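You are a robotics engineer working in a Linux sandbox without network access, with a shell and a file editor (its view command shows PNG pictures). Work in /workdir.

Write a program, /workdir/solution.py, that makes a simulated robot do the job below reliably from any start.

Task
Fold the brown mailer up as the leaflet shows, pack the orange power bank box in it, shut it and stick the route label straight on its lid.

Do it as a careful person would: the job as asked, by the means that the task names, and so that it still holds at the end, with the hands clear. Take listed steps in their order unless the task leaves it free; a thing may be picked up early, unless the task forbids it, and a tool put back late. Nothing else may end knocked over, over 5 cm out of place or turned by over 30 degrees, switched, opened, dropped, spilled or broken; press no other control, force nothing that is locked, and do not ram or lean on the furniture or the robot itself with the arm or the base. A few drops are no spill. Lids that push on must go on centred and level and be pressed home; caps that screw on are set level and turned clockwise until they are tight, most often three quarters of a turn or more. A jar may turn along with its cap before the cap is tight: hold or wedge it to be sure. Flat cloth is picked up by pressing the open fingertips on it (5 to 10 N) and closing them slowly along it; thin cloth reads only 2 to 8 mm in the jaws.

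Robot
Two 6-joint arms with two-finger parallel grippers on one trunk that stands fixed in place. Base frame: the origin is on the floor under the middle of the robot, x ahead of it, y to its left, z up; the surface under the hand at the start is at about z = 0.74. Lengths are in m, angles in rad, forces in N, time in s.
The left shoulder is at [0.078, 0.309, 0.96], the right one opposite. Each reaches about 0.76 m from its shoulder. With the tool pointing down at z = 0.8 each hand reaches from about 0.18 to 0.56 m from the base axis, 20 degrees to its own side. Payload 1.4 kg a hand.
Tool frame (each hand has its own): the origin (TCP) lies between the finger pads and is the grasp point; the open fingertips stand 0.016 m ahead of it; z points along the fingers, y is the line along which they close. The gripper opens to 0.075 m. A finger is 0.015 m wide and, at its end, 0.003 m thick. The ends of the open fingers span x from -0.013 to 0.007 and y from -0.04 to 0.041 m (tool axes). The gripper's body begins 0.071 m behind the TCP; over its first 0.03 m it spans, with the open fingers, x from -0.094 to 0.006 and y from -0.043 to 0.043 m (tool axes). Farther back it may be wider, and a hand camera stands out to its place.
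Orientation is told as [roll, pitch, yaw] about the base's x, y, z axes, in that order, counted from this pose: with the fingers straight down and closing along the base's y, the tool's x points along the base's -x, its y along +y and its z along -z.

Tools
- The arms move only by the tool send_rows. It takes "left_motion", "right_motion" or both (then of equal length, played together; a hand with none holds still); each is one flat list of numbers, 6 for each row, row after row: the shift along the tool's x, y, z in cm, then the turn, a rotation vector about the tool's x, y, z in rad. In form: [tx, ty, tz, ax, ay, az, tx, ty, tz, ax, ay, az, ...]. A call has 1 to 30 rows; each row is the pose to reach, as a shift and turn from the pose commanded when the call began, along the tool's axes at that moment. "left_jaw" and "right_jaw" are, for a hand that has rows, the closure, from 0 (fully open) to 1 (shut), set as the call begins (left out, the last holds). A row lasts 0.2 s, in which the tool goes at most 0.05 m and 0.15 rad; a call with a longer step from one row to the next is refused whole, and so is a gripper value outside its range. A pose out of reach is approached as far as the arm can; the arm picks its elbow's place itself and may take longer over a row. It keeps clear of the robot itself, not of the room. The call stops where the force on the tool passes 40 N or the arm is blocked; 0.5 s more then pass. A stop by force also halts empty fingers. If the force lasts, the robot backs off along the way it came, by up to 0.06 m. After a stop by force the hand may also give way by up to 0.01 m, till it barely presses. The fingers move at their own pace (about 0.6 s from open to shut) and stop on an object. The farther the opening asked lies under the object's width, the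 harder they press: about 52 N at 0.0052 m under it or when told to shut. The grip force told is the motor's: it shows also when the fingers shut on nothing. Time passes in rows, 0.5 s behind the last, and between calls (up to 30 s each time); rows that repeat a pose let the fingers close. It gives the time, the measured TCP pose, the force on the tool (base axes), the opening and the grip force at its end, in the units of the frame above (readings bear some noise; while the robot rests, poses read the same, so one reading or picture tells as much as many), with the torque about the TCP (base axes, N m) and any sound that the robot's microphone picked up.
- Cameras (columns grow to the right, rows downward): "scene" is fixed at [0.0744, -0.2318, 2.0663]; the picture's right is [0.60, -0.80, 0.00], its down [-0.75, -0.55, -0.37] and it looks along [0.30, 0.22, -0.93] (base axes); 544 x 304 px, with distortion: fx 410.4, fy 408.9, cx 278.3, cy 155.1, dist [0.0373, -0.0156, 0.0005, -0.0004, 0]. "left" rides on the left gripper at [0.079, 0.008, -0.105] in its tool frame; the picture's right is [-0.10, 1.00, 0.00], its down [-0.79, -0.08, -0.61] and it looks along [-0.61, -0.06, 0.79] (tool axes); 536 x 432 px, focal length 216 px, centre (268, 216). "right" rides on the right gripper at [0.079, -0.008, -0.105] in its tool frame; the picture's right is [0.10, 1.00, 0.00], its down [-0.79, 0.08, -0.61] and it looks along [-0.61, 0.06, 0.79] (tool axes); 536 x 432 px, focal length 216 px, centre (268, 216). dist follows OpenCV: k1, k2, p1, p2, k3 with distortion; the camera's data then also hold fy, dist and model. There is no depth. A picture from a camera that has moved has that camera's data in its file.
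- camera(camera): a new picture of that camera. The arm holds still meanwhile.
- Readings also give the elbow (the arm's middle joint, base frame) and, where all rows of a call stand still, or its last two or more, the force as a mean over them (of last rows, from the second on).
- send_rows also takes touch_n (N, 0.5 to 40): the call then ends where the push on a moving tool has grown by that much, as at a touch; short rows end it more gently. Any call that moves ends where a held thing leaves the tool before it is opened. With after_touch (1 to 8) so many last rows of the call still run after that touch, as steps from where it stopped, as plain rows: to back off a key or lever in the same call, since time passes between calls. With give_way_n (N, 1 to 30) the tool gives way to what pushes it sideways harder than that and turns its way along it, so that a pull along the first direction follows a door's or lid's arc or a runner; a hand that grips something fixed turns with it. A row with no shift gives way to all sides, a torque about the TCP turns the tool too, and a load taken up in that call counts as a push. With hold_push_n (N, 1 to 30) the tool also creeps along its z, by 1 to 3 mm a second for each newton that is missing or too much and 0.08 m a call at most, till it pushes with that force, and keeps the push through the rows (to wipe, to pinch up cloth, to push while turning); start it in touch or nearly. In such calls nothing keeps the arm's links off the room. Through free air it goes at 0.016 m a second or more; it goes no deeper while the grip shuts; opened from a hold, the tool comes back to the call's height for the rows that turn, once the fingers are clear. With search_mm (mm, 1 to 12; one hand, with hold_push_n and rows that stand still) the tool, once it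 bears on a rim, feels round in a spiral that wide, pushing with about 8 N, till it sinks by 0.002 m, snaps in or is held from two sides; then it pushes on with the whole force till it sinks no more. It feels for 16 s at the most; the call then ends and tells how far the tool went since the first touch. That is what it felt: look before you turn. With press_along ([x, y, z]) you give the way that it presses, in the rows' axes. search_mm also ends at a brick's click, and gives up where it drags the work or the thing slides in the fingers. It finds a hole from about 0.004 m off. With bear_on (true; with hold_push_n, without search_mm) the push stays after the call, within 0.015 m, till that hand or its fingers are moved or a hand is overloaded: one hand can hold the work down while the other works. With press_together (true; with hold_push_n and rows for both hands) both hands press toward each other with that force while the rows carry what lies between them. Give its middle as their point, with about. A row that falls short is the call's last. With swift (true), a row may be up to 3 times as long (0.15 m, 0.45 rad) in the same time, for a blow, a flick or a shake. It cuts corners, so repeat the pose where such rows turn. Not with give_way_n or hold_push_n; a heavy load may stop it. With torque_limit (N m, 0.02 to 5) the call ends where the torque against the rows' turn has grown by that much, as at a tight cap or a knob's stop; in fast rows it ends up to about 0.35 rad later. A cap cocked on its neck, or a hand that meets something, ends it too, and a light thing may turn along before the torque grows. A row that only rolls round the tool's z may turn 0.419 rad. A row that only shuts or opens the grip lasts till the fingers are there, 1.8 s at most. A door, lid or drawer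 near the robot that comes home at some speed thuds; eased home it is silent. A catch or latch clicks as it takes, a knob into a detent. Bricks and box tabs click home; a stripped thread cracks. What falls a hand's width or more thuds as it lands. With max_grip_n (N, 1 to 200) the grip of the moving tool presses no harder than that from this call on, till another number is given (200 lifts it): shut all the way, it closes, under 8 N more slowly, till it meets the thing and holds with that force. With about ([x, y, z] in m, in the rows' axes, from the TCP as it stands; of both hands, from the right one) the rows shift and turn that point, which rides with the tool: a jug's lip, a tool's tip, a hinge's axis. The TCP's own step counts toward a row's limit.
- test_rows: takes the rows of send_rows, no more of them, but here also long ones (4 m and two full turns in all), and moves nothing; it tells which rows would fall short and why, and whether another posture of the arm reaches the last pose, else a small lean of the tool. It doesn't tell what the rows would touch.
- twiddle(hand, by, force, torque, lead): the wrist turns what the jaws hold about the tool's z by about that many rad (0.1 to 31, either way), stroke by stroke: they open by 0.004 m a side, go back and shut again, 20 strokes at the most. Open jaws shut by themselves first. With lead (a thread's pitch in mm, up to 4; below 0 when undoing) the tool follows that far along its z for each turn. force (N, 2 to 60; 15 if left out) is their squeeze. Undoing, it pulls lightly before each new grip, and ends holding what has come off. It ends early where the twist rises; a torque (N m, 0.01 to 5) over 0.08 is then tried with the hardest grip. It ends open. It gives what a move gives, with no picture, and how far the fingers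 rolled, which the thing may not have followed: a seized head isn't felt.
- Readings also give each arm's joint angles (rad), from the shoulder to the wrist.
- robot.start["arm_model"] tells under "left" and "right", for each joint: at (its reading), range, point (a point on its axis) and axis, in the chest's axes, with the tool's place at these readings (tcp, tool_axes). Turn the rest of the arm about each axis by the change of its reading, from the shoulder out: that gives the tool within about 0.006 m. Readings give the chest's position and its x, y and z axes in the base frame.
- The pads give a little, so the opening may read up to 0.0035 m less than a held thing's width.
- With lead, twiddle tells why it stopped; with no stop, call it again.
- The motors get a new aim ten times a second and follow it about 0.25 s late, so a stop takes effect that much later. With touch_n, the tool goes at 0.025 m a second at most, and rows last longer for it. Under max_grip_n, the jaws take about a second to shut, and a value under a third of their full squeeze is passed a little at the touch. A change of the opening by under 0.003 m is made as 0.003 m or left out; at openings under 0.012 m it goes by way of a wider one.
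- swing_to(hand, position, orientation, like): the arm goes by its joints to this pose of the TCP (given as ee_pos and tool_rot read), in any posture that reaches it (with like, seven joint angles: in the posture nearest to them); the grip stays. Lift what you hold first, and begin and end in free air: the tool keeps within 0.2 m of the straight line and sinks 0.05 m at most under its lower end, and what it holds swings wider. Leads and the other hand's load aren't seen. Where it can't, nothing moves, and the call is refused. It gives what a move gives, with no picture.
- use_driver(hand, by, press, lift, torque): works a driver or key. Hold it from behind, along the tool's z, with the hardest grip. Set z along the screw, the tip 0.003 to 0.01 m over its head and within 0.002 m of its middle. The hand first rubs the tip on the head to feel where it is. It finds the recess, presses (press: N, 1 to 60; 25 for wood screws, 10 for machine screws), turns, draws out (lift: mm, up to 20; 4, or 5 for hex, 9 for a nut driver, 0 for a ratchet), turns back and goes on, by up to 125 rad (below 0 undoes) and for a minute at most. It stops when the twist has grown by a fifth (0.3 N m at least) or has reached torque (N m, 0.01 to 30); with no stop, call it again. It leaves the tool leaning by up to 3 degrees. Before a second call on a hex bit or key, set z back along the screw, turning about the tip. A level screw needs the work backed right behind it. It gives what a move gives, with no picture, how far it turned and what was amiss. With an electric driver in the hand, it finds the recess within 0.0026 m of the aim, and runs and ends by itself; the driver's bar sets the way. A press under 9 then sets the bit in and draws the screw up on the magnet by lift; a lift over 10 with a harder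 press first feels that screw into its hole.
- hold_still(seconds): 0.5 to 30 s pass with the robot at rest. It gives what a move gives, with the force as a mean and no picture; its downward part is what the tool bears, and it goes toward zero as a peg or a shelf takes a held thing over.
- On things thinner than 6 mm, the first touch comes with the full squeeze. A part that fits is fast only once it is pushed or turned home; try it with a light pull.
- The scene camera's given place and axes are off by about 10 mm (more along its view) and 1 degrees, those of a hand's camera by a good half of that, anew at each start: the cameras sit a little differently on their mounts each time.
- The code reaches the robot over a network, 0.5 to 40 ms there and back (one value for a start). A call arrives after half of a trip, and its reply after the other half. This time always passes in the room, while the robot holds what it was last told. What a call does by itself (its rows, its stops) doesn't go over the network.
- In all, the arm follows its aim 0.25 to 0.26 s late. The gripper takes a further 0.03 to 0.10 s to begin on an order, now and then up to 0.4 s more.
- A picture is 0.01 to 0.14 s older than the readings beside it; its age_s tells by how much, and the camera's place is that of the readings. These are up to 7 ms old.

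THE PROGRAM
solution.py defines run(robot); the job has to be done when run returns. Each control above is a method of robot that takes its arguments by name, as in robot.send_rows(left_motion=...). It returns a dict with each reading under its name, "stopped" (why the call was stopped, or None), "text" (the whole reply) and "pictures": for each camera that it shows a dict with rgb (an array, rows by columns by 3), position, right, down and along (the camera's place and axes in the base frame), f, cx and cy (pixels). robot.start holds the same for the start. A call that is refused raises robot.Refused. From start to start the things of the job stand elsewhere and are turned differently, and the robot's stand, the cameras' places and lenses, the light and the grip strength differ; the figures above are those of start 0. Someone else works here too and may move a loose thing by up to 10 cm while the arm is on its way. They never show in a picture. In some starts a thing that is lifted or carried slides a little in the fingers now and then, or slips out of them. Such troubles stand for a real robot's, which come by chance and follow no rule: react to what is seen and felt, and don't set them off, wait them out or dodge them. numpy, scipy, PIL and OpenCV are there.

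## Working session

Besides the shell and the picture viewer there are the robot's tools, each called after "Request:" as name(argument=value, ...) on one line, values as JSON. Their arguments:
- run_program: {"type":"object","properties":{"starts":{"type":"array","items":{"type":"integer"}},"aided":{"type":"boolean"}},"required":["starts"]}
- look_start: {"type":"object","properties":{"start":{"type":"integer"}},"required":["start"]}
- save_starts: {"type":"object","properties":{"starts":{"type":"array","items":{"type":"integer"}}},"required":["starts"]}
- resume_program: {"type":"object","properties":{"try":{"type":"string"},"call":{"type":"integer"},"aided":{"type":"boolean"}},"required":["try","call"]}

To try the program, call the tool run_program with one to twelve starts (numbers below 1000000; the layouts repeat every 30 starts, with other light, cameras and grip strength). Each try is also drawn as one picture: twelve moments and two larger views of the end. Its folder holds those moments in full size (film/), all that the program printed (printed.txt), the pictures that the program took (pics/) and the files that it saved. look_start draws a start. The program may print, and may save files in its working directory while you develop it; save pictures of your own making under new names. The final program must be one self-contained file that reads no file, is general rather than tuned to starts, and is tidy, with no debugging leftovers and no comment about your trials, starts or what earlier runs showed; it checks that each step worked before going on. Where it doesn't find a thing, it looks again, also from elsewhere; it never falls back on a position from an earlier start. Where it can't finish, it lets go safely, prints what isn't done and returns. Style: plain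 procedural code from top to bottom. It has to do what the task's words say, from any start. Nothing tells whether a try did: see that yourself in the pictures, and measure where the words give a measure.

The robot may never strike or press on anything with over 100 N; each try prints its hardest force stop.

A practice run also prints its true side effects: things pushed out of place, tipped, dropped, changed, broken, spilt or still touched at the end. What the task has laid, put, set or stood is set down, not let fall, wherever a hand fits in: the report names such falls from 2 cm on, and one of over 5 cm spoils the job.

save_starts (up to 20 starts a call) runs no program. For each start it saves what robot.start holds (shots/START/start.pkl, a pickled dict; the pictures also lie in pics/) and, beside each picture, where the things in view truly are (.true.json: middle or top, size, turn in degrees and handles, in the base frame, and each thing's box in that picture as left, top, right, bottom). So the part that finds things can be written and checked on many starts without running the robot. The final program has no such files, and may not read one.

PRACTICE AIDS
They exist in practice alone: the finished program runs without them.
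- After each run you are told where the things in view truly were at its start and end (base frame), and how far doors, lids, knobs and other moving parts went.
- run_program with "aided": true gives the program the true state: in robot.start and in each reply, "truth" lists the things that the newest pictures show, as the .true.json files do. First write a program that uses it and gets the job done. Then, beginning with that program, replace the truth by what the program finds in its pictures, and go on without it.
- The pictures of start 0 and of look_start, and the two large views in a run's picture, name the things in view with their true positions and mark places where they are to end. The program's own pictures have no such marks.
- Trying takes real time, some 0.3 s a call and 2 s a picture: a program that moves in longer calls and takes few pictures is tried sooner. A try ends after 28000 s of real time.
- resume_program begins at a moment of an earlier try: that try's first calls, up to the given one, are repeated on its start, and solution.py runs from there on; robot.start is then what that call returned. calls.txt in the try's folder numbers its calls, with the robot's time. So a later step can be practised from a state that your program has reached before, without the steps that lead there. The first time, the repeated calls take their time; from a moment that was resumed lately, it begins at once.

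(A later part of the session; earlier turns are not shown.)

```bash
cd /workdir; cat src/f_calibrate.py src/g_observe.py
```

```text
# ---------------------------------------------------------------- calibrating the arms on the flat blank

FINGERTIPS = np.array([[5.5, -39.4, 16], [5.5, 39.4, 16]])     # the corners that the hand's camera sees
ZERO_SPREAD = np.array([8, 12, 12, 60, 30, 50]) * 1e-3
RIGID = np.full(6 + len(FLAT), 1e-5)


def wake_up(robot):
    S.robot, S.arm, S.things, S.clicks, S.failures = robot, {}, {}, 0, 0
    S.scene = lens_pose(robot.start['pictures']['scene'])
    S.mailer = mailer(pose([0, 0, -1e4]), FLAT)
    for hand in HANDS:
        S.arm[hand] = SimpleNamespace(foot=FOOT[hand], zero=np.zeros(6), sag=SAG, friction=FRICTION, load=NO_LOAD,
                                      busy=False, lost=False)
    take_readings(robot.start)
    for hand in HANDS:
        arm, picture = S.arm[hand], robot.start['pictures'][hand]
        arm.mount = arm.given_mount = inverse(told_pose(hand, arm.read)) @ lens_pose(picture)
        arm.lens = view_of(picture, hand, arm.mount)
        restart_from_readings(hand)
        arm.lost = True


def view_from(hand, T):
    """The geometry of the view that a hand's camera has at a tool pose."""
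    return SimpleNamespace(**{**vars(S.arm[hand].lens), 'T': T @ S.arm[hand].mount})


def viewing_postures(hand, count):
    """Postures, as unlike as may be, from which the hand's camera sees much of the blank."""
    random = np.random.default_rng(1)
    n = 3000
    tilt, bearing, roll = 45 * np.sqrt(random.random(n)), random.uniform(0, 360, n), random.uniform(0, 360, n)
    R = turn(Z, bearing) @ turn(Y, tilt) @ turn(Z, roll) @ DOWN
    middle = apply(S.mailer.box, [0, 50, 0])
    T = pose(middle + random.uniform([-220, -250, 95], [120, 250, 190], (n, 3)), R)
    q = posture(hand, T)
    camera = T @ S.arm[hand].mount
    usable = (joint_margin(q) > 0.15) & (q[:, 2] > 0.75)
    usable &= (unit(middle - camera[:, :3, 3]) * (camera[:, :3, :3] @ unit([0, -0.3, 1]))).sum(1) > cos(27)
    q = q[usable]
    q = q[clearance(hand, q, OPEN, obstacles()) > 35]
    if len(q) < count:
        raise Failed(f'the {hand} hand cannot look at the blank')
    scaled, chosen = q * [1.5, 0.7, 0.7, 1, 1.5, 1], [q[:, 5].argmin()]
    while len(chosen) < count:
        chosen.append(np.linalg.norm(scaled[:, None] - scaled[chosen], axis=2).min(1).argmax())
    return sorted(q[chosen], key=lambda p: p[5])


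def find_fingertips(hand, views):
    """The pixels of the open fingertips: the ends of what never shows card in the hand's pictures."""
    warmth = np.max([blurred(view.rgb[..., 0] - view.rgb[..., 2], 0.7) for view in views], 0)
    tips = []
    for guess in project(view_from(hand, np.eye(4)), FINGERTIPS)[0]:
        grid = guess + np.stack(np.meshgrid(np.arange(-40, 40, 0.25), np.arange(-35, 45, 0.25)), -1)
        patch = sample(warmth, grid)
        _, parts = cv2.connectedComponents((patch < 0.55 * np.percentile(patch, 70) + 5).astype(np.uint8))
        finger = parts == np.bincount(parts[-1], weights=parts[-1] > 0).argmax()
        rows, columns = np.nonzero(finger)
        end = rows < rows.min() + 8
        if rows.min() == 0 or not 8 < end.sum() / 4 < 80:
            return None
        tips.append([grid[0, 0, 0] + columns[end].mean() / 4, grid[rows.min(), 0, 1]])
    return np.array(tips)


def solve_calibration(sightings, tips, blank):
    """Find the arms' errors, the cameras' mounts and the blank's pose that explain all the sightings; give the misfit.

    With the tool down in front of its shoulder, an arm reads its position nearly right, whatever its errors.
    """
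    trusted = {hand: pose(np.array([[300, 300, 800], [450, 300, 800], [350, 300, 950]]) * [1, -SIDE[hand], 1], DOWN)
               for hand in HANDS}

    def unpack(x):
        for hand, part in zip(HANDS, x[3:].reshape(2, -1)):
            arm = S.arm[hand]
            arm.zero, arm.sag = part[:6] * ZERO_SPREAD, SAG * (1 + 0.2 * part[6:12])
            arm.mount = nudged(arm.given_mount, part[12:18] * spreads(7, 1))
            arm.foot = nudged(FOOT[hand], part[18:] * spreads([20, 10, 10], [0.2, 0.4, 0]) - [0, 0, 0, 0, 0.015, 0])
        return on_table(*(blank[:2, 3] + 25 * x[:2]), yaw_of(blank) + 1.5 * x[2])

    def misses(x):
        box, parts = unpack(x), [x]
        for hand in HANDS:
            q = motor_angles(hand, trusted[hand])
            parts.append((forward(hand, q + misreading(hand, q)) - trusted[hand])[:, :3, 3].ravel() / 3)
            own = [s for s in sightings if s.view.camera == hand]
            if own:
                read = np.array([s.read for s in own])
                tools = forward(hand, read + misreading(hand, read) - BACKLASH * np.array([s.heading for s in own]))
                cameras = blank @ inverse(box) @ tools @ S.arm[hand].mount
                parts += [s.whiten @ difference(camera, s.view.T) for s, camera in zip(own, cameras)]
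            if tips.get(hand) is not None:
                parts.append((project(view_from(hand, np.eye(4)), FINGERTIPS)[0] - tips[hand]).ravel() * 1.5)
        return np.concatenate(parts)

    result = least_squares(misses, np.zeros(51), loss='soft_l1', f_scale=2, max_nfev=20)
    S.mailer = mailer(unpack(result.x), FLAT)
    for hand in HANDS:
        S.arm[hand].q = S.arm[hand].aim + misreading(hand, S.arm[hand].aim)
    return np.sqrt(np.mean(np.minimum(result.fun ** 2, 16)))


def locate_camera(view, found, blank, spread, reaches):
    """Correct a view's pose so that the blank, which it shows at `found`, lies at `blank`."""
    view.T = view.guess = blank @ inverse(found) @ view.T
    return fit_mailer([view], mailer(blank, FLAT), RIGID, [spread], reaches)


def sight_blank(hand, blank):
    """Where the hand's camera is, told by the blank's outline; None if that is not plain to see."""
    wait(0.5)
    arm, view = S.arm[hand], look(hand)
    found, _ = search_mailer(view, S.mailer, [(64, 8, 8, 4)])
    fit = locate_camera(view, found, blank, spreads(25, 7), (20, 14, 10, 6, 4, 3, 3))
    excess = np.sign(arm.lead) * (arm.aim + arm.lead - arm.read - trailing(hand, arm.aim, arm.lead))
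    if fit.count < 70 or fit.share < 0.85 or np.abs(excess).max() > 0.04:
        return None
    covariance = fit.covariance[-6:, -6:] + np.diag(spreads(0.7, 0.15) ** 2)
    return SimpleNamespace(view=view, read=arm.read, heading=np.sign(arm.lead), excess=excess,
                           whiten=np.linalg.inv(np.linalg.cholesky(covariance)))


def calibrate():
    """Show the blank to each hand's camera from many sides, then place the scene camera by it too."""
    survey()
    blank, sightings, tips = S.mailer.box, [], {}
    for hand in HANDS:
        for q in viewing_postures(hand, 10):
            travel(hand, q, OPEN)
            sighting = sight_blank(hand, blank)
            if sighting:
                sightings.append(sighting)
                if len(sightings) % 3 == 1:
                    solve_calibration(sightings, tips, blank)
        own = [s for s in sightings if s.view.camera == hand]
        if len(own) < 5:
            raise Failed(f'the {hand} camera did not see the blank well')
        tips[hand] = find_fingertips(hand, [s.view for s in own])
        S.arm[hand].friction = S.arm[hand].friction + 0.75 * np.median([s.excess for s in own], 0)
        park(hand)
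    view = look('scene')
    found = find_blank(view)
    if found is None or np.abs(difference(found, blank) / spreads(7, 2)).max() > 1:
        raise Failed('the blank was moved')
    if solve_calibration(sightings, tips, blank) > 1.6:
        raise Failed('the sightings of the blank do not agree')
    locate_camera(view, found, S.mailer.box, spreads(10, 1), (6, 4, 3, 3, 3))
    S.scene = view.T
    survey()


# ---------------------------------------------------------------- looking round

def looks_at(hand, target, near, far, lowest=15, highest=85):
    """Random postures, well clear of everything, in which the hand's camera looks at a point from between two distances."""
    random, n = np.random.default_rng(2), 2500
    bearing, rise = random.uniform(0, 360, (n, 1)), random.uniform(lowest, highest, (n, 1))
    out = cos(rise) * (cos(bearing) * X + sin(bearing) * Y) + sin(rise) * Z
    lens = pointing(random.normal(0, 0.1, (n, 3)) - out, X + 0.01 * Y, random.uniform(0, 360, (n, 1))) @ turn(X, -15)
    q = posture(hand, pose(target + out * random.uniform(near, far, (n, 1)), lens) @ inverse(S.arm[hand].mount))
    q = q[(joint_margin(q) > 0.1) & (q[:, 2] > 0.6)]
    return q[clearance(hand, q, OPEN, obstacles() + blocks_of(S.mailer)) > 32]


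def find(finder, what):
    """Find a thing in the scene picture; failing that with the free hands parked, and then from their cameras."""
    free = [hand for hand in HANDS if not S.arm[hand].busy]
    for camera in ['scene', 'scene'] + 2 * free:
        if camera != 'scene':
            postures = looks_at(camera, np.array([450, -180 * SIDE[camera], TABLE]), 380, 480, 55)
            travel(camera, postures[np.random.default_rng().integers(len(postures))])
        found = finder(look(camera))
        if found is not None:
            return found
        for hand in free:
            park(hand)
    raise Failed(f'{what} is not to be seen')


def survey():
    """Find everything on the table."""
    for hand in HANDS:
        park(hand, OPEN)
    S.table = find(find_table, 'the table')
    S.edges = GRID[S.table].min(0)[:2], GRID[S.table].max(0)[:2]
    S.things['leaflet'] = (find(find_leaflet, 'the leaflet') @ LEAFLET_AT, LEAFLET)
    S.things['feeder'] = (find(find_feeder, 'the label feeder') @ FEEDER_AT, FEEDER)
    S.mailer = mailer(find(find_blank, 'the mailer'), FLAT)
    S.things['bank'] = (find(find_bank, 'the power bank box'), BANK)


def hidden(eye, points, balls):
    rays = points - eye
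    shares = np.clip((balls[0] - eye) @ rays.T / (rays ** 2).sum(1), 0, 1)
    return (np.linalg.norm(eye + shares[..., None] * rays - balls[0][:, None], axis=-1) < balls[1][:, None]).any(0)


def doubt_left(hand, q, m, spread):
    """How unsure the mailer's pose and creases would still be after a picture from a posture."""
    view, own = view_from(hand, forward(hand, q)), arm_balls(hand, q, S.arm[hand].gap)
    eye, edges = view.T[:3, 3], visible_edges(view, m, slice(None, None, 2))
    seen = ~hidden(eye, edges.points, (own[0][:18], own[1][:18] + 3)) & ~hidden(eye, edges.points, balls_now(OTHER[hand]))
    rays = edges.points - eye
    behind = eye + rays * (TABLE - eye[2]) / np.minimum(rays[:, 2:], -1)
    backed = edges.clear & (within_table(behind) > 10) & (behind[:, 0] < S.things['leaflet'][0][0, 3] - 90)
    camera, rates = edge_rates(view, edges, m)
    J = np.c_[rates, camera]
    information = (J.T * seen * np.where(backed, 1, 0.04)) @ J + np.diag(np.r_[spread, spreads(1.3, 0.3)] ** -2.0)
    return np.sqrt(np.diag(np.linalg.inv(information)))[:len(spread)]


def take_best_view(hands, m, spread, names):
    """Bring one of some hands to where its camera tells most about some creases."""
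    target = np.mean([(m.poses[name] @ MIDDLE[name])[:3, 3] for name in names], 0)
    wanted = [5 + NAMES.index(name) for name in names]

    def cost(choice):
        hand, q = choice
        return np.log(1 + doubt_left(hand, q, m, spread)[wanted] ** 2).mean() + 0.12 * np.linalg.norm(q - S.arm[hand].q)

    choices = [(hand, q) for hand in hands for q in looks_at(hand, target, 170, 330)[:70 // len(hands)]]
    for hand, q in sorted(choices, key=cost)[:3]:
        try:
            return travel(hand, q)
        except Failed:
            continue


def shows_mailer(hand):
    view = view_from(hand, tool_pose(hand))
    return visible_edges(view, S.mailer, slice(None, None, 2)).clear.sum() > 25 and pixel_size(view, S.mailer.box) < 2


def observe(folds=None, shift=2.5, eyes=()):
    """Find the mailer anew. `folds` gives the expected angle and its doubt for creases that have changed.

    One of the hands in `eyes` first goes to where it sees those creases best.
    """
    folds = folds or {}
    m = S.mailer = folded(S.mailer, {name: angle for name, (angle, _) in folds.items()})
    doubts = {name: 3 for name in FLAT if abs(m.folds[name]) > 3} | {name: doubt for name, (_, doubt) in folds.items()}
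    if eyes:
        take_best_view(eyes, m, mailer_spread(2.5, 1, doubts), [name for name in folds if doubts[name] > 4])
    for widen in (1, 2, 3):
        views = [look('scene')] + [look(hand) for hand in HANDS if shows_mailer(hand)]
        if widen > 1:
            m = moved(m, search_mailer(views[0], m, [(130, 10, 42, 6), (8, 2, 6, 2)])[0])
        fit = track_mailer(views, m, mailer_spread(shift, shift / 2.5, {n: d * widen for n, d in doubts.items()}))
        if fit.count > 60 and max(misfit(view, fit.mailer) for view in views) < 0.03 * widen:
            S.mailer = moved(fit.mailer, on_table(*fit.mailer.box[:2, 3], yaw_of(fit.mailer.box)))
            return
        if widen > 1:
            for hand in HANDS:
                if not S.arm[hand].busy:
                    park(hand)
    raise Failed('the mailer does not look as expected')


def make_room(hand, ways):
    """Park the other hand, if it is free and in the way."""
    other = OTHER[hand]
    near = min(gap_to_balls(balls_at(hand, w, OPEN), balls_now(other)) for w in ways) < 40
    if near and not S.arm[other].busy:
        park(other)


def reach(hand, ways, gap):
    """Travel to the first of some waypoints."""
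    make_room(hand, ways)
    travel(hand, posture(hand, pose_of(ways[0])), gap)
    return ways


def approach(hand, ways_for, gap):
    """Travel to the first of the waypoints that ways_for(mailer) gives, look again from there, and give them anew."""
    before = reach(hand, ways_for(S.mailer), gap)
    observe()
    ways = ways_for(S.mailer)
    if np.linalg.norm(ways[0].p - before[0].p) > 20:
        raise Failed('the mailer was moved')
    return ways


def grasp(hand, force, least, most):
    """Shut the jaws, and check by their opening that they hold what they should."""
    set_jaws(hand, 0, force)
    wait(0.5)
    if not least < S.arm[hand].gap < most:
        raise Failed(f'the {hand} hand got no proper grip')
    S.arm[hand].busy = True


def let_go(hand, gap=30, back=50):
    set_jaws(hand, gap, 200)
    S.arm[hand].busy, S.arm[hand].load = False, NO_LOAD
    move({hand: [shifted(way_now(hand), back=back)]}, 80)


def back_off(hand):
    """Let go of whatever a hand holds, after setting the power bank box down, and draw the hand back."""
    arm = S.arm[hand]
    try:
        if len(arm.load) and 44 < arm.gap < 54:
            put_bank_back(hand)
        move({hand: [shifted(way_now(hand))]}, jaws={hand: min(OPEN, arm.gap + 20) * (arm.gap > 1)}, max_grip_n=200)
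        if clearance(hand, arm.q, arm.gap, obstacles() + blocks_of(S.mailer)) < 25:
            move({hand: [shifted(way_now(hand), 12 * Z, 45)]}, 60)
    except Failed as reason:
        print('While backing off:', reason)
    arm.busy, arm.load = False, NO_LOAD


def attempt(step, *arguments):
    """Run one step; if it goes wrong, back off and see how things stand."""
    S.last_step, S.failed_step = step, None
    try:
        step(*arguments)
    except Failed as reason:
        print(f'{step.__name__} went wrong: {reason}')
        S.failed_step, S.failures = step, S.failures + 1
        for hand in HANDS:
            back_off(hand)
        take_stock()


def take_stock():
    if 'bank' not in S.things and not S.packed:
        S.things['bank'] = (find(find_bank, 'the power bank box'), BANK)
    try:
        observe({name: (S.mailer.folds[name], 20) for name in S.creases}, 10, HANDS if S.creases else ())
    except Failed as reason:
        print(reason)
```

```bash
cd /workdir; cat src/h_carry.py src/i_walls.py
```

```text
# ---------------------------------------------------------------- taking hold of the mailer

WALL = 59.7
GRIPS = dict(along=[-28, 28], side=[1, -1])     # beside the front wall's notch, with the camera to either end


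def ray(degrees):
    return cos(degrees) * X + sin(degrees) * Z


def across(degrees, side, lean):
    """In a crease's frame: the fingers close across the crease and point at it from an angle, leaning along it."""
    return pointing(sin(lean) * Y - cos(lean) * ray(degrees), side * Y)


def front_way(m, along, side, lean, angle=90, height=36, press=0):
    """Gripping the front wall, with the wall at an angle."""
    grip = way(along * Y + height * ray(angle), across(angle, side, lean), push=-press * Z)
    return placed(crease_frame(m, 'front'), [grip])[0]


def anchor_way(m, along, side, lean, tilt, gap, behind, height=1.5, press=0, pull=0, toward_outer=0):
    """Astride the front crease, with the inner fingertip on the base, `behind` the crease."""
    R, thickness = across(90 + tilt, side, lean), 1.25 * (1 + np.sign(tilt))
    shift = side * toward_outer * gap * Y
    p = along * Y - (behind + thickness) * X + height * Z + rotated(R, shift)
    tip = TIP - side * (gap / 2 + thickness) * Y + shift
    return placed(crease_frame(m, 'front'), [way(p, R, tip, -pull * X - press * Z)])[0]


def landing_ways(m, k, tilt, press):
    return [anchor_way(m, **k, tilt=tilt, gap=OPEN, behind=11.8, height=height, press=force, toward_outer=share)
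            for height, force, share in ((35 + 0.6 * m.folds['front'], 0, 0), (9, 0, 0), (-3, 0, 0), (1.5, press, 0.2 * (tilt < 0)))]


def land(hand, k, tilt, press):
    """Set the open fingers down astride the front wall, the inner one pinning the base."""
    ways = approach(hand, lambda m: landing_ways(m, k, tilt, press), OPEN)
    move({hand: ways[:2]}, 60)
    settle(hand)
    move({hand: ways[2:]}, 30)


def gather(hand, k):
    """Grip the front wall where it stands low: the outer finger closes under it step by step and stands it up."""
    land(hand, k, 0, 12)
    for gap, behind in ((WALL + 1, 9), (WALL - 5, 7), (WALL - 12, 5), (WALL - 22, 4), (18, 4)):
        move({hand: [anchor_way(S.mailer, **k, tilt=0, gap=gap + 1, behind=behind, press=12, pull=3)]})
        set_jaws(hand, gap, 200)
        if S.arm[hand].squeeze > 24:
            raise Failed('the front wall jams between the fingers')
    move({hand: [front_way(S.mailer, **k, height=3)]}, 40)
    grasp(hand, 25, 1, 6)
    S.mailer = folded(S.mailer, {'front': 90})


def seize_ways(m, along, side, lean):
    angle = max(m.folds['front'], 66)
    grip = way(along * Y + 36 * ray(m.folds['front']), across(angle, side, lean))
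    return placed(crease_frame(m, 'front'), [shifted(grip, 42 * ray(angle)), grip])


def seize(hand, k):
    """Grip the front wall where it stands high."""
    move({hand: approach(hand, lambda m: seize_ways(m, **k), 45)}, 60)
    grasp(hand, 25, 1, 6)


def side_way(m, mark, lean=35, height=24, press=0):
    """Gripping a side wall that is rolled in."""
    grip = way(SIGN[mark] * 84.8 * X + height * Z, pointing(sin(lean) * Y - cos(lean) * Z, -Y), push=-press * Z)
    return placed(m.box, [grip])[0]


def seize_side(hand, mark):
    move({hand: approach(hand, lambda m: [side_way(m, mark, height=80), side_way(m, mark)], 36)}, 60)
    grasp(hand, 25, 4, 14)


# ---------------------------------------------------------------- moving the mailer

def table_room(m, boxes):
    """How far the mailer, at some poses, keeps from the things and the robot, and its base from the table's edges."""
    free = (GRID[..., 0] > 125).astype(np.uint8)
    for T, half in obstacles():
        corners = apply(T, np.array(list(itertools.product((-1, 1), repeat=3))) * half)
        cv2.fillConvexPoly(free, cv2.convexHull(((corners - GRID[0, 0])[:, 1::-1] / 4).round().astype(np.int32)), 0)
    distance = 4 * (cv2.distanceTransform(free, cv2.DIST_L2, 5) - cv2.distanceTransform(1 - free, cv2.DIST_L2, 5))
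    poses = np.array(list(moved(m, np.eye(4)).poses.values()))[EDGE_OWNERS[::5]]
    points = rotated(poses[:, :3, :3], EDGE_POINTS[::5]) + poses[:, :3, 3]
    cells = np.clip((apply(boxes, points) - GRID[0, 0])[..., :2] / 4, 0, np.array(free.shape) - 1).round().astype(int)
    return np.minimum(distance[cells[..., 0], cells[..., 1]].min(-1), within_table(boxes[..., :3, 3]) - 35)


def station(m, liked, planners):
    """A place for the mailer at which all of some plans leave room: where it is, or else near a liked place."""
    offsets = np.array(list(itertools.product(range(-80, 121, 20), range(-80, 201, 20), range(-30, 31, 10))))
    boxes = on_table(*(liked + offsets).T)
    spare = table_room(m, boxes)
    cost = np.linalg.norm(offsets / [50, 70, 25], axis=1) + np.exp((25 - spare) / 10)
    trials, here = [], abs(wrap(yaw_of(m.box) - liked[2])) < 38
    for _ in range(12):
        box = m.box if here and not trials else boxes[cost.argmin()]
        bonus = (box is m.box) * (13 if S.last_step in (carry_by_front, carry_by_side) else 7)
        room = table_room(m, box) + bonus
        for planner in list(planners):
            if room > max([worst for worst, _ in trials], default=-1e3):
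                room = min(room, planner(moved(m, box)).room + bonus)
                planners = [planner] + [other for other in planners if other is not planner]
        trials.append((room, box))
        if room > 14 - 1.2 * len(trials):
            break
        apart = np.c_[boxes[:, :2, 3] - box[:2, 3], wrap(liked[2] + offsets[:, 2] - yaw_of(box))] / [45, 45, 18]
        cost += 2.5 * np.exp(-(apart ** 2).sum(1))
    return max(trials, key=lambda trial: trial[0])[1]


def carry_leg(m, goal, grips):
    """Plan the mailer's way over the table; give the grip to begin with and the poses to take it through.

    Each grip is a hand, how much it is shunned, and a waypoint each for taking hold and for carrying. The way may change grips.
    """
    xs, ys = (m.box[i, 3] + np.arange(-700, 701, 25) for i in range(2))
    xs, ys = xs[(xs > min(240, m.box[0, 3]) - 30) & (xs < 690)], ys[(ys > -260) & (ys < 450)]
    places = np.stack(np.meshgrid(xs, ys, yaw_of(m.box) + np.arange(0, 360, 12), indexing='ij'), -1)
    boxes = on_table(*np.moveaxis(places, -1, 0))
    spare = table_room(m, boxes)
    spare[[0, -1]] = spare[:, [0, -1]] = -1e3
    usable = spare > min(-10, table_room(m, m.box) - 10)
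    taking, toll = np.full((2, len(grips) + 1) + spare.shape, np.inf)
    for i, (hand, shunned, *ways) in enumerate(grips):
        for costs, w in zip((taking, toll), ways):
            T = boxes[usable] @ (inverse(m.box) @ pose_of(w))
            q = posture(hand, T)
            body = apply(T, [(0, 0, -20), (-60, 0, -80), (60, 0, -105), (-44, 0, -170)]), np.full(4, 45)
            room = np.minimum.reduce([150 * joint_margin(q), 50 * np.nan_to_num(q[:, 2] - 0.55), gap_to_trunk(body) - 12])
            costs[i][usable] = np.where(room > 0, 1 + shunned + 6 * np.exp(-room / 8) + np.exp((25 - spare[usable]) / 8), np.inf)
    index, taking = np.arange(toll.size).reshape(toll.shape), np.maximum(taking, toll)
    links = [(np.roll(index, step, (1, 2, 3)), np.linalg.norm(step)) for step in itertools.product((-1, 0, 1), repeat=3)]
    valid, hub = np.isfinite(taking), np.broadcast_to(index[-1], toll.shape)
    first = np.concatenate([index[np.isfinite(toll)]] * len(links) + [index[valid], hub[valid]])
    second = np.concatenate([to[np.isfinite(toll)] for to, _ in links] + [hub[valid], index[valid]])
    costs = np.concatenate([toll[np.isfinite(toll)] * length for _, length in links] + [taking[valid] * 15] * 2)
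    begin, end = (np.linalg.norm(np.c_[places[..., :2].reshape(-1, 2) - T[:2, 3], 2 * wrap(
        places[..., 2].ravel() - yaw_of(T))], axis=1) for T in (m.box, goal))
    total, before = dijkstra(csr_matrix((costs, (first, second)), (toll.size,) * 2), indices=index[-1].flat[begin.argmin()],
                             return_predecessors=True)
    route = [index[-1].flat[(total[index[-1].ravel()] + 3 * end ** 1.5).argmin()]]
    while before[route[0]] >= 0:
        route.insert(0, before[route[0]])
    layers, cells = np.divmod(route, spare.size)
    if len(route) < 3:
        if not valid.reshape(len(toll), -1)[:, cells[0]].any():
            raise Failed('the mailer cannot be carried from here')
        return taking.reshape(len(toll), -1)[:, cells[0]].argmin(), m.box[None]
    count = (layers[1:] != layers[1]).argmax()
    path = places.reshape(-1, 3)[cells[1:count + 1]]
    if count == len(route) - 2 and end[cells[-1]] < 45:
        path = np.vstack([path[:max(1, count - 1)], [*goal[:2, 3], yaw_of(goal)]])
    path[:, 2] = np.unwrap(path[:, 2], period=360)
    path[1:-1] = (path[:-2] + path[1:-1] + path[2:]) / 3
    return layers[1], on_table(*path.T)


def carry(hand, grip, boxes, press=1):
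    """Slide the mailer, a little lifted where it is gripped, through some poses."""
    local = placed(inverse(S.mailer.box), [grip])
    ways = [placed(pose(4 * Z) @ box, local)[0] for box in boxes]
    make_room(hand, ways)
    S.mailer = moved(S.mailer, boxes[-1])
    move({hand: ways + [way(ways[-1].p - 4 * Z, ways[-1].R, push=-press * Z)]}, 110)


def carry_by_front(goal):
    """Carry the mailer by its front wall, as far toward a goal as one grip will do."""
    low = S.mailer.folds['front'] < 58
    choices = [(hand, dict(along=along, side=side, lean=lean)) for hand in HANDS
               for along, side, lean in itertools.product(*GRIPS.values(), (-28, -14, 0, 14, 28))]
    whims = np.random.default_rng(S.failures).random(len(choices)) * min(S.failures, 1)
    grips = [(hand, abs(k['lean']) / 50 + whim, (landing_ways(S.mailer, k, 0, 0) if low else seize_ways(S.mailer, **k))[0],
              front_way(S.mailer, **k, height=3 if low else 36)) for (hand, k), whim in zip(choices, whims)]
    chosen, boxes = carry_leg(S.mailer, goal, grips)
    hand, k = choices[chosen]
    (gather if low else seize)(hand, k)
    rest = max(S.mailer.folds['front'] * (not low), 48)
    carry(hand, front_way(S.mailer, **k, height=3 if low else 36), boxes)
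    if low:
        wait(max(1, 7 - len(boxes) / 3))
        set_jaws(hand, OPEN, 200)
        S.arm[hand].busy = False
        aside = shifted(way_now(hand), 14 * crease_frame(S.mailer, 'front')[:3, 0] + 2 * Z)
        move({hand: [aside, shifted(aside, 70 * Z)]}, 80)
    else:
        let_go(hand, 45)
    observe({'front': (rest, 8)}, 12, [hand])


def shove_ways(m, edge, distance, rise, bearing, roll):
    """A shut fingertip on the table pushes one of the flat blank's edges; also gives where that leaves the blank."""
    point, inward = (part[np.ravel(edge)].reshape(np.shape(edge)[:-1] + (3,)) for part in (EDGE_POINTS * [1, 1, 0], -EDGE_NORMALS))
    R = pointing(cos(rise) * (cos(bearing) * X + sin(bearing) * Y) - sin(rise) * Z, -X, roll)
    ways = placed(m.box, [way(point + ahead * inward + height * Z, np.eye(3), push=-press * Z) for ahead, height, press in
                          ((-14, 40, 0), (-14, 0, 0), (-14, 0, 3), (distance, 0, 3), (distance - 10, 0, 1), (distance - 10, 40, 0))])
    centre = np.array([0, 55, 0])
    lever = np.cross(point - centre, inward)[..., 2:]
    slide = distance / (1 + (lever / 125) ** 2)
    R_slid = spin(Z, (slide * lever / 125 ** 2)[..., 0])
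    return [way(w.p, R, push=w.push) for w in ways], m.box @ pose(centre + slide * inward - R_slid @ centre, R_slid)


def shove_blank():
    """Push the flat blank to where its front wall can be pinched."""
    beside = np.round(EDGE_POINTS[:, None, :2] + EDGE_NORMALS[:, None, :2] * np.array([[3], [12], [26]]) + 279.5).astype(int)
    edges = np.flatnonzero((cv2.dilate(PLAN, np.ones((3, 3)))[tuple(np.clip(beside, 0, 559).T[::-1])] < 0).all(0))

    def plan(hand, pincher):
        def rooms(along, side, lean, **k):
            ways, box = shove_ways(S.mailer, **k)
            after = np.min(np.broadcast_arrays(*pinch_rooms(moved(S.mailer, box), pincher, along=along, side=side, lean=lean)), 0)
            hopeless = np.linalg.norm(apply(box, CREASE['front'])[:, :2] - [380, 50], axis=1) * (after < -100)
            return [3 * ease(hand, ways), 3 * within_table(ways[0].p), 3 * table_room(S.mailer, box), after - 8 - hopeless / 5]
        return search(rooms, 20, edge=list(edges), distance=(15, 40, 100), rise=(55, 85, 90), bearing=(-70, 0, 70),
                      roll=(-120, 0, 120), **GRIPS, lean=(-25, 0, 25))

    hand, best = max(((hand, plan(hand, pincher)) for hand in HANDS for pincher in HANDS), key=lambda choice: choice[1].merit)
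    k = {name: value for name, value in best.options.items() if name not in ('along', 'side', 'lean')}
    move({hand: approach(hand, lambda m: shove_ways(m, **k)[0], 0)}, 50)
    S.mailer = moved(S.mailer, shove_ways(S.mailer, **k)[1])
    observe(shift=20)


# ---------------------------------------------------------------- the front wall
# A crease springs back by a quarter of its angle and some 17 degrees, even if held for ten seconds: so all are overfolded.

def pinch_rooms(m, hand, **k):
    ways = [anchor_way(m, **k, tilt=tilt, gap=70, behind=10, press=17) for tilt in (0, 32)]
    return [ease(hand, ways, 70) - 0.3 * np.abs(k['lean'][:, 0]), within_table(ways[0].p) - 5]


def plan_pinch(m, hand):
    return search(lambda **k: pinch_rooms(m, hand, **k), **GRIPS, lean=(-35, 0, 35))


def pinch_front():
    """Raise the front wall a little off the table: the outer finger grips its edge and rolls it up about the inner."""
    hand, plan = best_hand(plan_pinch, S.mailer)
    k, rest = agreed(plan), S.mailer.folds['front']
    tilt, gap = np.clip(rest - 8, -2.3, 0), WALL + 6.3
    land(hand, k, tilt, 17)

    def pinching(rolled, press=17, **more):
        return anchor_way(S.mailer, **k, tilt=tilt + rolled, gap=gap - rolled / 15, behind=7.8, press=press, **more)

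    move({hand: [pinching(0, toward_outer=0.2 * (tilt < 0))] * 2}, jaws={hand: WALL + 2.3}, max_grip_n=200)
    move({hand: [pinching(rolled) for rolled in (4, 10, 18, 25, 32)]}, 40)
    wait(5)
    move({hand: [pinching(32, 4), anchor_way(S.mailer, **k, tilt=tilt + 32, gap=OPEN, behind=7.8, height=55)]}, jaws={hand: OPEN})
    observe({'front': (rest + 8, 8)}, 3, [hand])


def overfold_ways(m, along, side, lean):
    return [front_way(m, along, side, lean, angle, press=2) for angle in np.linspace(90, 142, 5)]


def plan_overfold(m, hand):
    return search(lambda **k: [ease(hand, seize_ways(m, **k) + overfold_ways(m, **k), 20)], **GRIPS, lean=(-35, 0, 35))


def fold_front():
    hand, plan = best_hand(plan_overfold, S.mailer)
    k = agreed(plan)
    make_room(hand, overfold_ways(S.mailer, **k))
    seize(hand, k)
    move({hand: overfold_ways(S.mailer, **k)}, 60)
    wait(9)
    move({hand: [front_way(S.mailer, **k, angle=angle, press=1) for angle in np.linspace(142, 87, 5)]}, 60)
    let_go(hand)
    observe({'front': (84, 6)}, 4, [hand])


# ---------------------------------------------------------------- the back wall
# The mailer lies with its lid to the left. The left hand pushes the wall up while the right holds the base down.

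def tilt_ways(m, **k):
    """Turning the front wall outward lifts the back of the blank off the table."""
    return [front_way(m, **k, angle=angle, press=1) for angle in (65, 46, 27, 45, 62)]


def straddle_ways(m, **k):
    return [anchor_way(m, **k, tilt=tilt, gap=OPEN, behind=42, height=height, press=press)
            for tilt, height, press in ((-10, 22, 0), (3, -3, 0), (3, 1.5, 16))]


def prop_ways(m, along, side, lean):
    """The shut fingers lean in over the front wall and pin the base, out of the lid's way."""
    return placed(crease_frame(m, 'front'), [
        way(along * Y - behind * X + height * Z, across(angle, side, lean), push=-press * Z) for behind, height, angle, press in
        ((18, 85, 68, 0), (28, 40, 64, 0), (31, 5, 56, 0), (31, -2, 56, 0), (31, 3, 56, 12))])


def creep_ways(m, along, side, lean_out, lean):
    """In under the lid, to just behind the back wall."""
    return placed(crease_frame(m, 'back'), [
        way(out * X - along * Y + height * Z, across(angle, side, mix(lean_out, lean, share))) for out, height, angle, share in
        ((245, 55, 32, 0), (195, 42, 22, 0), (130, 38, 15, 0.5), (35, 38, 10, 1))])


def plough_ways(m, angles, along, side, lean, **_):
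    return placed(crease_frame(m, 'back'), [
        way(47 * ray(angle) + 4.5 * ray(angle - 90) - along * Y, across(10 + 0.42 * (angle - 60), side, lean),
            push=ray(angle + 90) * (angle - 50) / 17) for angle in angles])


def plan_tilt(m):
    return search(lambda **k: [ease('right', seize_ways(m, **k) + tilt_ways(m, **k), 5), ease('right', straddle_ways(m, **k), OPEN),
                               within_table(straddle_ways(m, **k)[-1].p) - 10], **GRIPS, lean=(-30, 0, 30))


def plan_prop(m):
    return search(lambda **k: [ease('right', prop_ways(m, **k)), within_table(prop_ways(m, **k)[-1].p) - 10],
                  **GRIPS, lean=(-30, 0, 30))


def plan_plough(m, along):
    return search(lambda **k: [ease('left', creep_ways(m, along, **k) + plough_ways(m, (70, 110, 160), along, **k))],
                  side=[1, -1], lean_out=(-35, 0, 35), lean=(-30, 0, 30))


def raise_back():
    """Get the left fingertip behind the back wall, and bend the wall up far enough to stay clear of the table."""
    holder = agreed(plan_tilt(S.mailer))
    k = dict(agreed(plan_plough(S.mailer, holder['along'])), along=holder['along'])
    reach('left', creep_ways(S.mailer, **k), 0)
    seize('right', holder)
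    move({'right': tilt_ways(S.mailer, **holder)[:3]}, 40)
    move({'left': creep_ways(S.mailer, **k)}, 80)
    move({'right': tilt_ways(S.mailer, **holder)[3:]}, 40)
    set_jaws('right', OPEN, 200)
    move({'right': straddle_ways(S.mailer, **holder)}, 30)
    S.mailer, S.arm['left'].busy = moved(S.mailer, S.mailer.box @ pose(-12 * Y)), True
    observe({'back': (40, 10), 'lid': (0, 8), 'front': (70, 8)}, 10)
    drive({'left': plough_ways(S.mailer, (60, 80, 95, 106), **k)}, 15)
    wait(7)
    move({'left': plough_ways(S.mailer, (80, 60), **k) + creep_ways(S.mailer, **k)[:1:-1]}, 80)
    move({'right': [shifted(way_now('right')), shifted(way_now('right'), 85 * Z)]})
    S.arm['left'].busy = S.arm['right'].busy = False
    observe({'back': (50, 8), 'lid': (0, 6), 'front': (72, 6)}, 4, ['right'])


def fold_back():
    holder = agreed(plan_prop(S.mailer))
    k = dict(agreed(plan_plough(S.mailer, holder['along'])), along=holder['along'])
    reach('left', creep_ways(S.mailer, **k)[2:], 0)
    props = approach('right', lambda m: prop_ways(m, **holder), 0)
    move({'right': props}, 50)
    move({'left': creep_ways(S.mailer, **k)[3:] + plough_ways(S.mailer, [70], **k)}, 70)
    drive({'left': plough_ways(S.mailer, (84, 98, 113, 128, 142, 154), **k)}, 27)
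    for _ in range(5):
        drive({'left': plough_ways(S.mailer, [163], **k)}, 42)
        wait(2)
    ways = plough_ways(S.mailer, (142, 128, 113, 98, 84), **k)
    move({'left': ways[:3] + [shifted(ways[3]), shifted(ways[4]), shifted(ways[4], 20 * Z, 50)]}, 70)
    move({'right': [props[2], shifted(props[2], back=50), props[0]]})
    observe({'back': (90, 8), 'lid': (-20, 10), 'front': (68, 7), 'back ear+': (-35, 15), 'back ear-': (-35, 15)}, 4, HANDS)


def station_for_walls():
    planners = [plan_prop, lambda m: plan_plough(m, plan_prop(m).options['along'])]
    if S.mailer.folds['back'] < 35:
        planners += [plan_tilt, lambda m: best_hand(plan_overfold, folded(m, {'front': 50}))[1]]
    return station(folded(S.mailer, {'front': 80}), np.array([410, 60, 0]), planners)


def work_on_walls():
    folds = S.mailer.folds
    if folds['front'] < 23 or folds['front'] < 30 and S.failed_step == carry_by_front:
        awkward = folds['front'] < 3 and best_hand(plan_pinch, S.mailer)[1].room < 8
        return attempt(shove_blank if awkward else pinch_front)
    goal = station_for_walls()
    if folds['front'] < 38 or goal is not S.mailer.box:
        return attempt(carry_by_front, goal)
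    if folds['front'] < (74 if folds['back'] < 35 else 58):
        return attempt(fold_front)
    attempt(raise_back if folds['back'] < 35 else fold_back)
```

```bash
cd /workdir; cat src/j_sides.py src/k_bank.py
```

```text
# ---------------------------------------------------------------- the ears and the side walls
# The mailer lies with its front to the robot. Each hand folds the side nearer to it while the other holds the mailer.

WORKER = {'-': 'left', '+': 'right'}
FRONT_HOLD = dict(along=50, side=1, lean=-30)


def hold_way(m, mark, lifted=False):
    """The hand that holds the mailer while a side is folded; lifted, it lets a fingertip in under that side's flap."""
    if mark == '-':
        lift = moved(m, pose(32 * Z) @ m.box)
        return front_way(lift, **FRONT_HOLD, angle=76) if lifted else front_way(m, **FRONT_HOLD, press=4)
    tilt = pose(-90 * X) @ pose([0, 0, 0], turn(Y, -9)) @ pose(90 * X)
    return side_way(moved(m, m.box @ tilt), '-', press=1) if lifted else side_way(m, '-', press=4)


def holder_balls(m, mark):
    return balls_at(OTHER[WORKER[mark]], hold_way(m, mark), 6)


def plan_hold(m, mark):
    ways = [shifted(hold_way(m, mark), 50 * Z), hold_way(m, mark), hold_way(m, mark, True)]
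    return SimpleNamespace(room=ease(OTHER[WORKER[mark]], ways, 30)[0])


def hold(mark):
    holder = OTHER[WORKER[mark]]
    if S.arm[holder].busy:
        return
    if mark == '-':
        seize(holder, FRONT_HOLD)
        S.mailer = folded(S.mailer, {'front': 90})
    else:
        seize_side(holder, '-')
    move({holder: [hold_way(S.mailer, mark)]}, 40)


def ear_ways(m, name, rise_out, rise, lean, roll_out, roll):
    """A shut fingertip sweeps an ear round, from where it stands to well past square."""
    wall, out, begin = name[:-5], SIGN[name[-1]] * X, min(m.folds[name], 30)
    root = apply(m.poses[wall], CREASE[name] - 12 * OUTWARD[wall])

    def toward(angle):
        return m.poses[wall][:3, :3] @ (cos(angle) * out + sin(angle) * Z)

    def axes(share):
        height = mix(rise_out, rise, share)
        fingers = tan(lean * share) * OUTWARD[wall] - cos(height) * out - sin(height) * Z
        return m.box[:3, :3] @ pointing(fingers, Z, mix(roll_out, roll, share))

    return [way(root + far * toward(begin) + behind * toward(begin - 90) + up * Z, axes(0))
            for far, behind, up in ((75, 18, 40), (37, 14, 0))] + [
        way(root + 33 * toward(angle) + 6 * toward(angle - 90), axes(np.clip((angle - 30) / 100, 0, 1)),
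            push=toward(angle + 90) * angle / 70) for angle in [(begin + 40) / 2, *np.linspace(40, 153, 6)]]


def plan_ear(m, name):
    mark, blocks = name[-1], blocks_of(m, 'lid', 'wing', 'tuck', 'back')
    return search(lambda **k: [ease(WORKER[mark], ear_ways(m, name, **k), 0, blocks, holder_balls(m, mark)) + 5], 14,
                  rise_out=(42, 52, 65), rise=(40, 55, 70), lean=(-10, 0, 40), roll_out=(-110, 0, 110), roll=(-110, 0, 110))


def fold_ear(name):
    mark, hand = name[-1], WORKER[name[-1]]
    hold(mark)
    k = agreed(plan_ear(S.mailer, name))
    ways = approach(hand, lambda m: ear_ways(m, name, **k), 0)
    move({hand: ways[:5]}, 70)
    drive({hand: ways[5:] + ways[-1:]}, 10)
    wait(8)
    move({hand: [ways[7], ways[6], shifted(ways[5]), shifted(ways[5], 45 * SIGN[mark] * S.mailer.box[:3, 0] + 20 * Z)]}, 70)
    observe({name: (80, 30), 'back': (S.mailer.folds['back'] - 5, 7), 'lid': (S.mailer.folds['lid'], 4)}, 3, [hand])


def nudge_ways(m, rise, lean, roll):
    """A shut fingertip reaches in behind the back wall and stands it upright."""
    R = m.box[:3, :3] @ pointing(cos(rise) * X - sin(rise) * Z - tan(lean) * Y, -Y, roll)
    return [way(apply(crease_frame(m, 'back'), along * Y + 44 * ray(angle) + behind * ray(angle - 90)), R,
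                push=-push * m.box[:3, 1]) for along, angle, behind, push in
            ((125, m.folds['back'], 22, 0), (68, m.folds['back'], 18, 0), (68, 92, 5, 3))]


def plan_nudge(m):
    def rooms(**k):
        ways = nudge_ways(m, **k)
        return [ease('left', ways[:2], 0, blocks_of(m)) + 8, ease('left', ways[2:], 0, blocks_of(folded(m, {'back': 92}))) + 8]
    return search(rooms, rise=(8, 20, 50), lean=(-5, 10, 35), roll=(-110, 0, 110))


def nudge_back():
    hold('-')
    ways = reach('left', nudge_ways(S.mailer, **agreed(plan_nudge(S.mailer))), 0)
    move({'left': ways[1:]}, 50)
    wait(2)
    move({'left': ways[1::-1]}, 60)
    observe({'back': (90, 4), 'lid': (S.mailer.folds['lid'], 4)})


def roll_ways(m, mark, rise, lean_out, lean):
    """A fingertip gets under a side flap and curls it up; then the fingers open and take the outer wall between them."""
    side = -SIGN[mark]

    def at(p, angle, share, gap=0, push=(0, 0, 0)):
        return way(p, across(angle, side, -side * mix(lean_out, lean, share)),
                   TIP + side * (gap / 2 + 1.3) * (gap > 0) * Y, push)

    under = [at(59 * ray(a) + 6.8 * ray(a + b / 2) + 33 * ray(a + b) + 4 * ray(a + b - 90), 36, share, 0, ray(a + b + 90) * a / 60)
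             for a, b, share in ((15, 5, 0), (30, 15, 0.1), (45, 25, 0.3), (58, 38, 0.5))]
    astride = [at(height * ray(a) + 3 * ray(a - 90), angle, share, 40, push) for a, height, angle, share, push in (
        (62, 52, 35, 0.6, -X), (80, 48, 48, 0.8, -X), (88, 47, 65, 1, -X - Z), (89, 42, 86, 1, -3 * Z))]
    return placed(crease_frame(m, 'outer' + mark), [at([144, 0, 35], rise, 0), at([138, 0, 4], rise, 0), at([102, 0, 2], 40, 0)]
                  + under + astride)


def fork_way(m, mark, lean, height, gap, press=0):
    """Astride a side wall, the outer finger against it."""
    side = -SIGN[mark]
    fork = way(2 * X + height * Z, across(90, side, -side * lean), TIP + side * gap / 2 * Y, -press * Z)
    return placed(crease_frame(m, 'outer' + mark), [fork])[0]


def plan_roll(m, mark):
    def rooms(**k):
        ways, around = roll_ways(m, mark, **k), (blocks_of(m, 'lid', 'wing', 'tuck'), holder_balls(m, mark))
        return [ease(WORKER[mark], ways[:7], 0, *around) + 4,
                ease(WORKER[mark], ways[7:] + [fork_way(m, mark, k['lean'], 28, 28)], 30, *around) + 5,
                ease(WORKER[mark], [fork_way(m, mark, k['lean'], 14, 10, 12)], 10) + 8]
    return search(rooms, 5, rise=(40, 40, 65), lean_out=(-20, 0, 35), lean=(28, 35, 40))


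def seat_tab(hand, mark, lean):
    """Squeeze the doubled wall lightly and slide down it, which drags the tab into its slot."""
    clicks = S.clicks
    move({hand: [fork_way(S.mailer, mark, lean, 20, 11)]}, 30)
    set_jaws(hand, 0, 5)
    wait(1)
    for height, press in ((14, 10), (13, 16)):
        if S.clicks == clicks:
            move({hand: [fork_way(S.mailer, mark, lean, height, 10, press)]}, 20)
            wait(1)
    move({hand: [fork_way(S.mailer, mark, lean, 14, 10, 3)]}, 20)
    set_jaws(hand, 15, 200)


def roll_side(mark):
    """Stand the outer wall up and roll the inner wall in over the ears, till its tab clicks into the slot."""
    hand, holder = WORKER[mark], OTHER[WORKER[mark]]
    hold(mark)
    k = agreed(plan_roll(S.mailer, mark))
    ways, lean = reach(hand, roll_ways(S.mailer, mark, **k), 0), k['lean']
    move({hand: ways[1:2]}, 60)
    settle(hand)
    move({holder: [hold_way(S.mailer, mark, True)]}, 50)
    move({hand: ways[2:3]}, 60)
    move({holder: [shifted(hold_way(S.mailer, mark), 4 * Z), hold_way(S.mailer, mark)]}, 50)
    observe({'outer' + mark: (S.mailer.folds['outer' + mark] + 4, 4), 'inner' + mark: (S.mailer.folds['inner' + mark], 4)}, 4)
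    ways, clicks = roll_ways(S.mailer, mark, **k), S.clicks
    move({hand: ways[3:7]}, 60)
    move({hand: ways[7:8]}, 60, {hand: 40}, max_grip_n=200)
    move({hand: ways[8:]}, 50)
    move({hand: [fork_way(S.mailer, mark, lean, 28, 30, 3)]}, 30, {hand: 32})
    drive({hand: [fork_way(S.mailer, mark, lean, 18, 30, 2)] * 2}, 10)
    wait(6)
    move({hand: [fork_way(S.mailer, mark, lean, 19, 13)] * 3}, 30, {hand: 14}, insist=True, max_grip_n=22)
    wait(0.5)
    for _ in range(3):
        if S.clicks == clicks:
            seat_tab(hand, mark, lean)
    let_go(hand, 26, 65)
    S.locked[mark] = S.clicks > clicks
    doubt = 3 if S.locked[mark] else 20
    observe({'outer' + mark: (90, doubt), 'top' + mark: (81, doubt), 'inner' + mark: (98, doubt)}, 3, [] if S.locked[mark] else [hand])


def top_ways(m, mark, rise, lean, side):
    R = pointing(tan(lean) * Y - SIGN[mark] * cos(rise) * X - sin(rise) * Z, side * X)
    return placed(m.box, [way([SIGN[mark] * 84.5, -8, height], R, push=-press * Z) for height, press in ((90, 0), (61, 0), (62, 12))])


def press_side(mark):
    """Press on top of a side wall whose tab sits in the slot but has not clicked."""
    hand, clicks = WORKER[mark], S.clicks
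    k = agreed(search(lambda **k: [ease(hand, top_ways(S.mailer, mark, **k), 30, blocks_of(S.mailer), balls_now(OTHER[hand]))],
                      rise=(70, 90, 100), lean=(-5, 0, 15), side=[1, -1]))
    ways = approach(hand, lambda m: top_ways(m, mark, **k), 30)
    move({hand: ways}, 40)
    wait(1)
    move({hand: ways[1::-1]})
    S.locked[mark] = S.clicks > clicks


def station_for_side(mark):
    m = folded(S.mailer, {'front': 90})
    eared = {'front ear' + mark: 90, 'back ear' + mark: 90}
    planners = [lambda m: plan_hold(m, mark), lambda m: plan_roll(folded(m, eared), mark)]
    planners += [functools.partial(plan_ear, name=name) for name in eared if m.folds[name] < 65]
    if mark == '-':
        planners.append(lambda m: plan_nudge(folded(m, {**eared, 'back': 80})))
    return station(m, np.array([410, 20, -85] if mark == '-' else [410, 120, -92]), planners)


def carry_by_side(goal):
    hold('+')
    here = np.array([*S.mailer.box[:2, 3], yaw_of(S.mailer.box)])
    there = np.array([*goal[:2, 3], here[2] + wrap(yaw_of(goal) - here[2])])
    carry('left', hold_way(S.mailer, '+'), on_table(*np.linspace(here, there, 5).T), 4)
    observe(shift=6)


def work_on_side(mark):
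    folds = S.mailer.folds
    if not S.arm[OTHER[WORKER[mark]]].busy:
        goal = station_for_side(mark)
        if goal is not S.mailer.box:
            return attempt(carry_by_front if mark == '-' else carry_by_side, goal)
    if folds['outer' + mark] > 80 and folds['top' + mark] + folds['inner' + mark] > 165 and S.last_step != press_side:
        return attempt(press_side, mark)
    for name in ('front ear' + mark, 'back ear' + mark):
        if folds[name] < 65:
            return attempt(fold_ear, name)
    if mark == '-' and folds['back'] < 88 and S.last_step != nudge_back:
        return attempt(nudge_back)
    attempt(roll_side, mark)


# ---------------------------------------------------------------- the power bank box

def bank_way(T, side, lean, up=0):
    return placed(T, [way((up - 4) * Z, pointing(sin(lean) * X - cos(lean) * Z, side * X))])[0]


def take_bank(hand, k):
    """Grip the power bank box by its long sides, after a last look at it; give the pose that it had."""
    T = S.things['bank'][0]
    reach(hand, [bank_way(T, **k, up=65)], OPEN)
    del S.things['bank']
    seen = find_bank(look(hand), T)
    if seen is None or np.linalg.norm(difference(seen, T)[:3]) > 18:
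        raise Failed('the power bank box is not where it was')
    move({hand: [bank_way(seen, **k, up=40), bank_way(seen, **k)]}, 60)
    grasp(hand, 15, 44, 54)
    S.arm[hand].load = np.c_[apply(inverse(pose_of(bank_way(seen, **k))) @ seen, np.outer([-35, 0, 35], X)), [27] * 3]
    S.bank_taken = (k, seen)
    return seen


def set_bank_down(hand, k, T):
    if not 44 < S.arm[hand].gap < 54:
        raise Failed('the power bank box has slipped out')
    move({hand: [bank_way(T, **k, up=6)]}, 60)
    move({hand: [bank_way(T, **k, up=-3)]}, 25)
    set_jaws(hand, 62, 200)
    S.arm[hand].busy, S.arm[hand].load = False, NO_LOAD
    move({hand: [bank_way(T, **k, up=85)]}, 80)
    return find_bank(look(hand), T)


def put_bank_back(hand):
    k, T = S.bank_taken
    reach(hand, [bank_way(T, **k, up=45)], None)
    set_bank_down(hand, k, T)


def bank_is_clear():
    """Whether the power bank box lies well to the left of where the mailer will be folded, and in easy reach."""
    T = S.things['bank'][0]
    return apply(T, BANK * [(1, 1, 0), (1, -1, 0), (-1, 1, 0), (-1, -1, 0)])[:, 1].min() > 450 and 410 < T[0, 3] < 540


def room_at_bank(hand, T, side, lean):
    return ease(hand, [bank_way(T, side, lean, up) for up in (3, 65)], OPEN, at='bank')


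def park_bank():
    here = S.things['bank'][0]
    others = [block for name, block in S.things.items() if name != 'bank'] + blocks_of(S.mailer)

    def place(x, y, turned):
        return pose(x * X + y * Y + (TABLE + 15) * Z, pointing(Z, here[:3, 0], turned))

    def plan(m, hand):
        def rooms(side, lean, **where):
            there = place(**where)
            ends = apply(there, np.outer([-30, 0, 30], X))
            return [room_at_bank(hand, T, side, lean) for T in (here, there)] + [
                within_table(ends).min(1) - 25, gap_to_blocks((ends, np.full(3, 40)), others), ends[..., 1].min(1) - 495]
        return search(rooms, 16, side=[1, -1], lean=(-45, 0, 45), x=(435, 470, 515), y=(500, 550, 640), turned=(-120, 0, 120))

    hand, best = best_hand(plan, S.mailer)
    k = agreed(best)
    there = place(k.pop('x'), k.pop('y'), k.pop('turned'))
    here = take_bank(hand, k)
    move({hand: [bank_way(T, **k, up=22) for T in (here, there)]}, 120)
    seen = set_bank_down(hand, k, there)
    S.things['bank'] = (find(find_bank, 'the power bank box') if seen is None else seen, BANK)


def in_mailer(m, turned):
    return m.box @ pose(18 * Z, pointing(Z, X, turned))


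def plan_packing(m, hand):
    here, walls = S.things['bank'][0], blocks_of(m, 'lid', 'wing', 'tuck', 'outer', 'top', 'inner')
    return search(lambda turned, **k: [
        room_at_bank(hand, here, **k),
        ease(hand, [bank_way(in_mailer(m, turned), **k, up=up) for up in (0, 40, 80)], 55, walls)],
        side=[1, -1], turned=[0, 180], lean=(-35, 0, 35))


def pack_bank():
    hand, plan = best_hand(plan_packing, S.mailer)
    k = agreed(plan)
    turned = k.pop('turned')
    park(OTHER[hand])
    here = take_bank(hand, k)
    move({hand: [bank_way(here, **k, up=45)]}, 80)
    ways = approach(hand, lambda m: [bank_way(in_mailer(m, turned), **k, up=78)], None)
    move({hand: ways})
    there = in_mailer(S.mailer, turned)
    seen = set_bank_down(hand, k, there)
    if seen is None:
        raise Failed('the power bank box is not to be seen in the mailer')
    S.packed = True
    observe()
```

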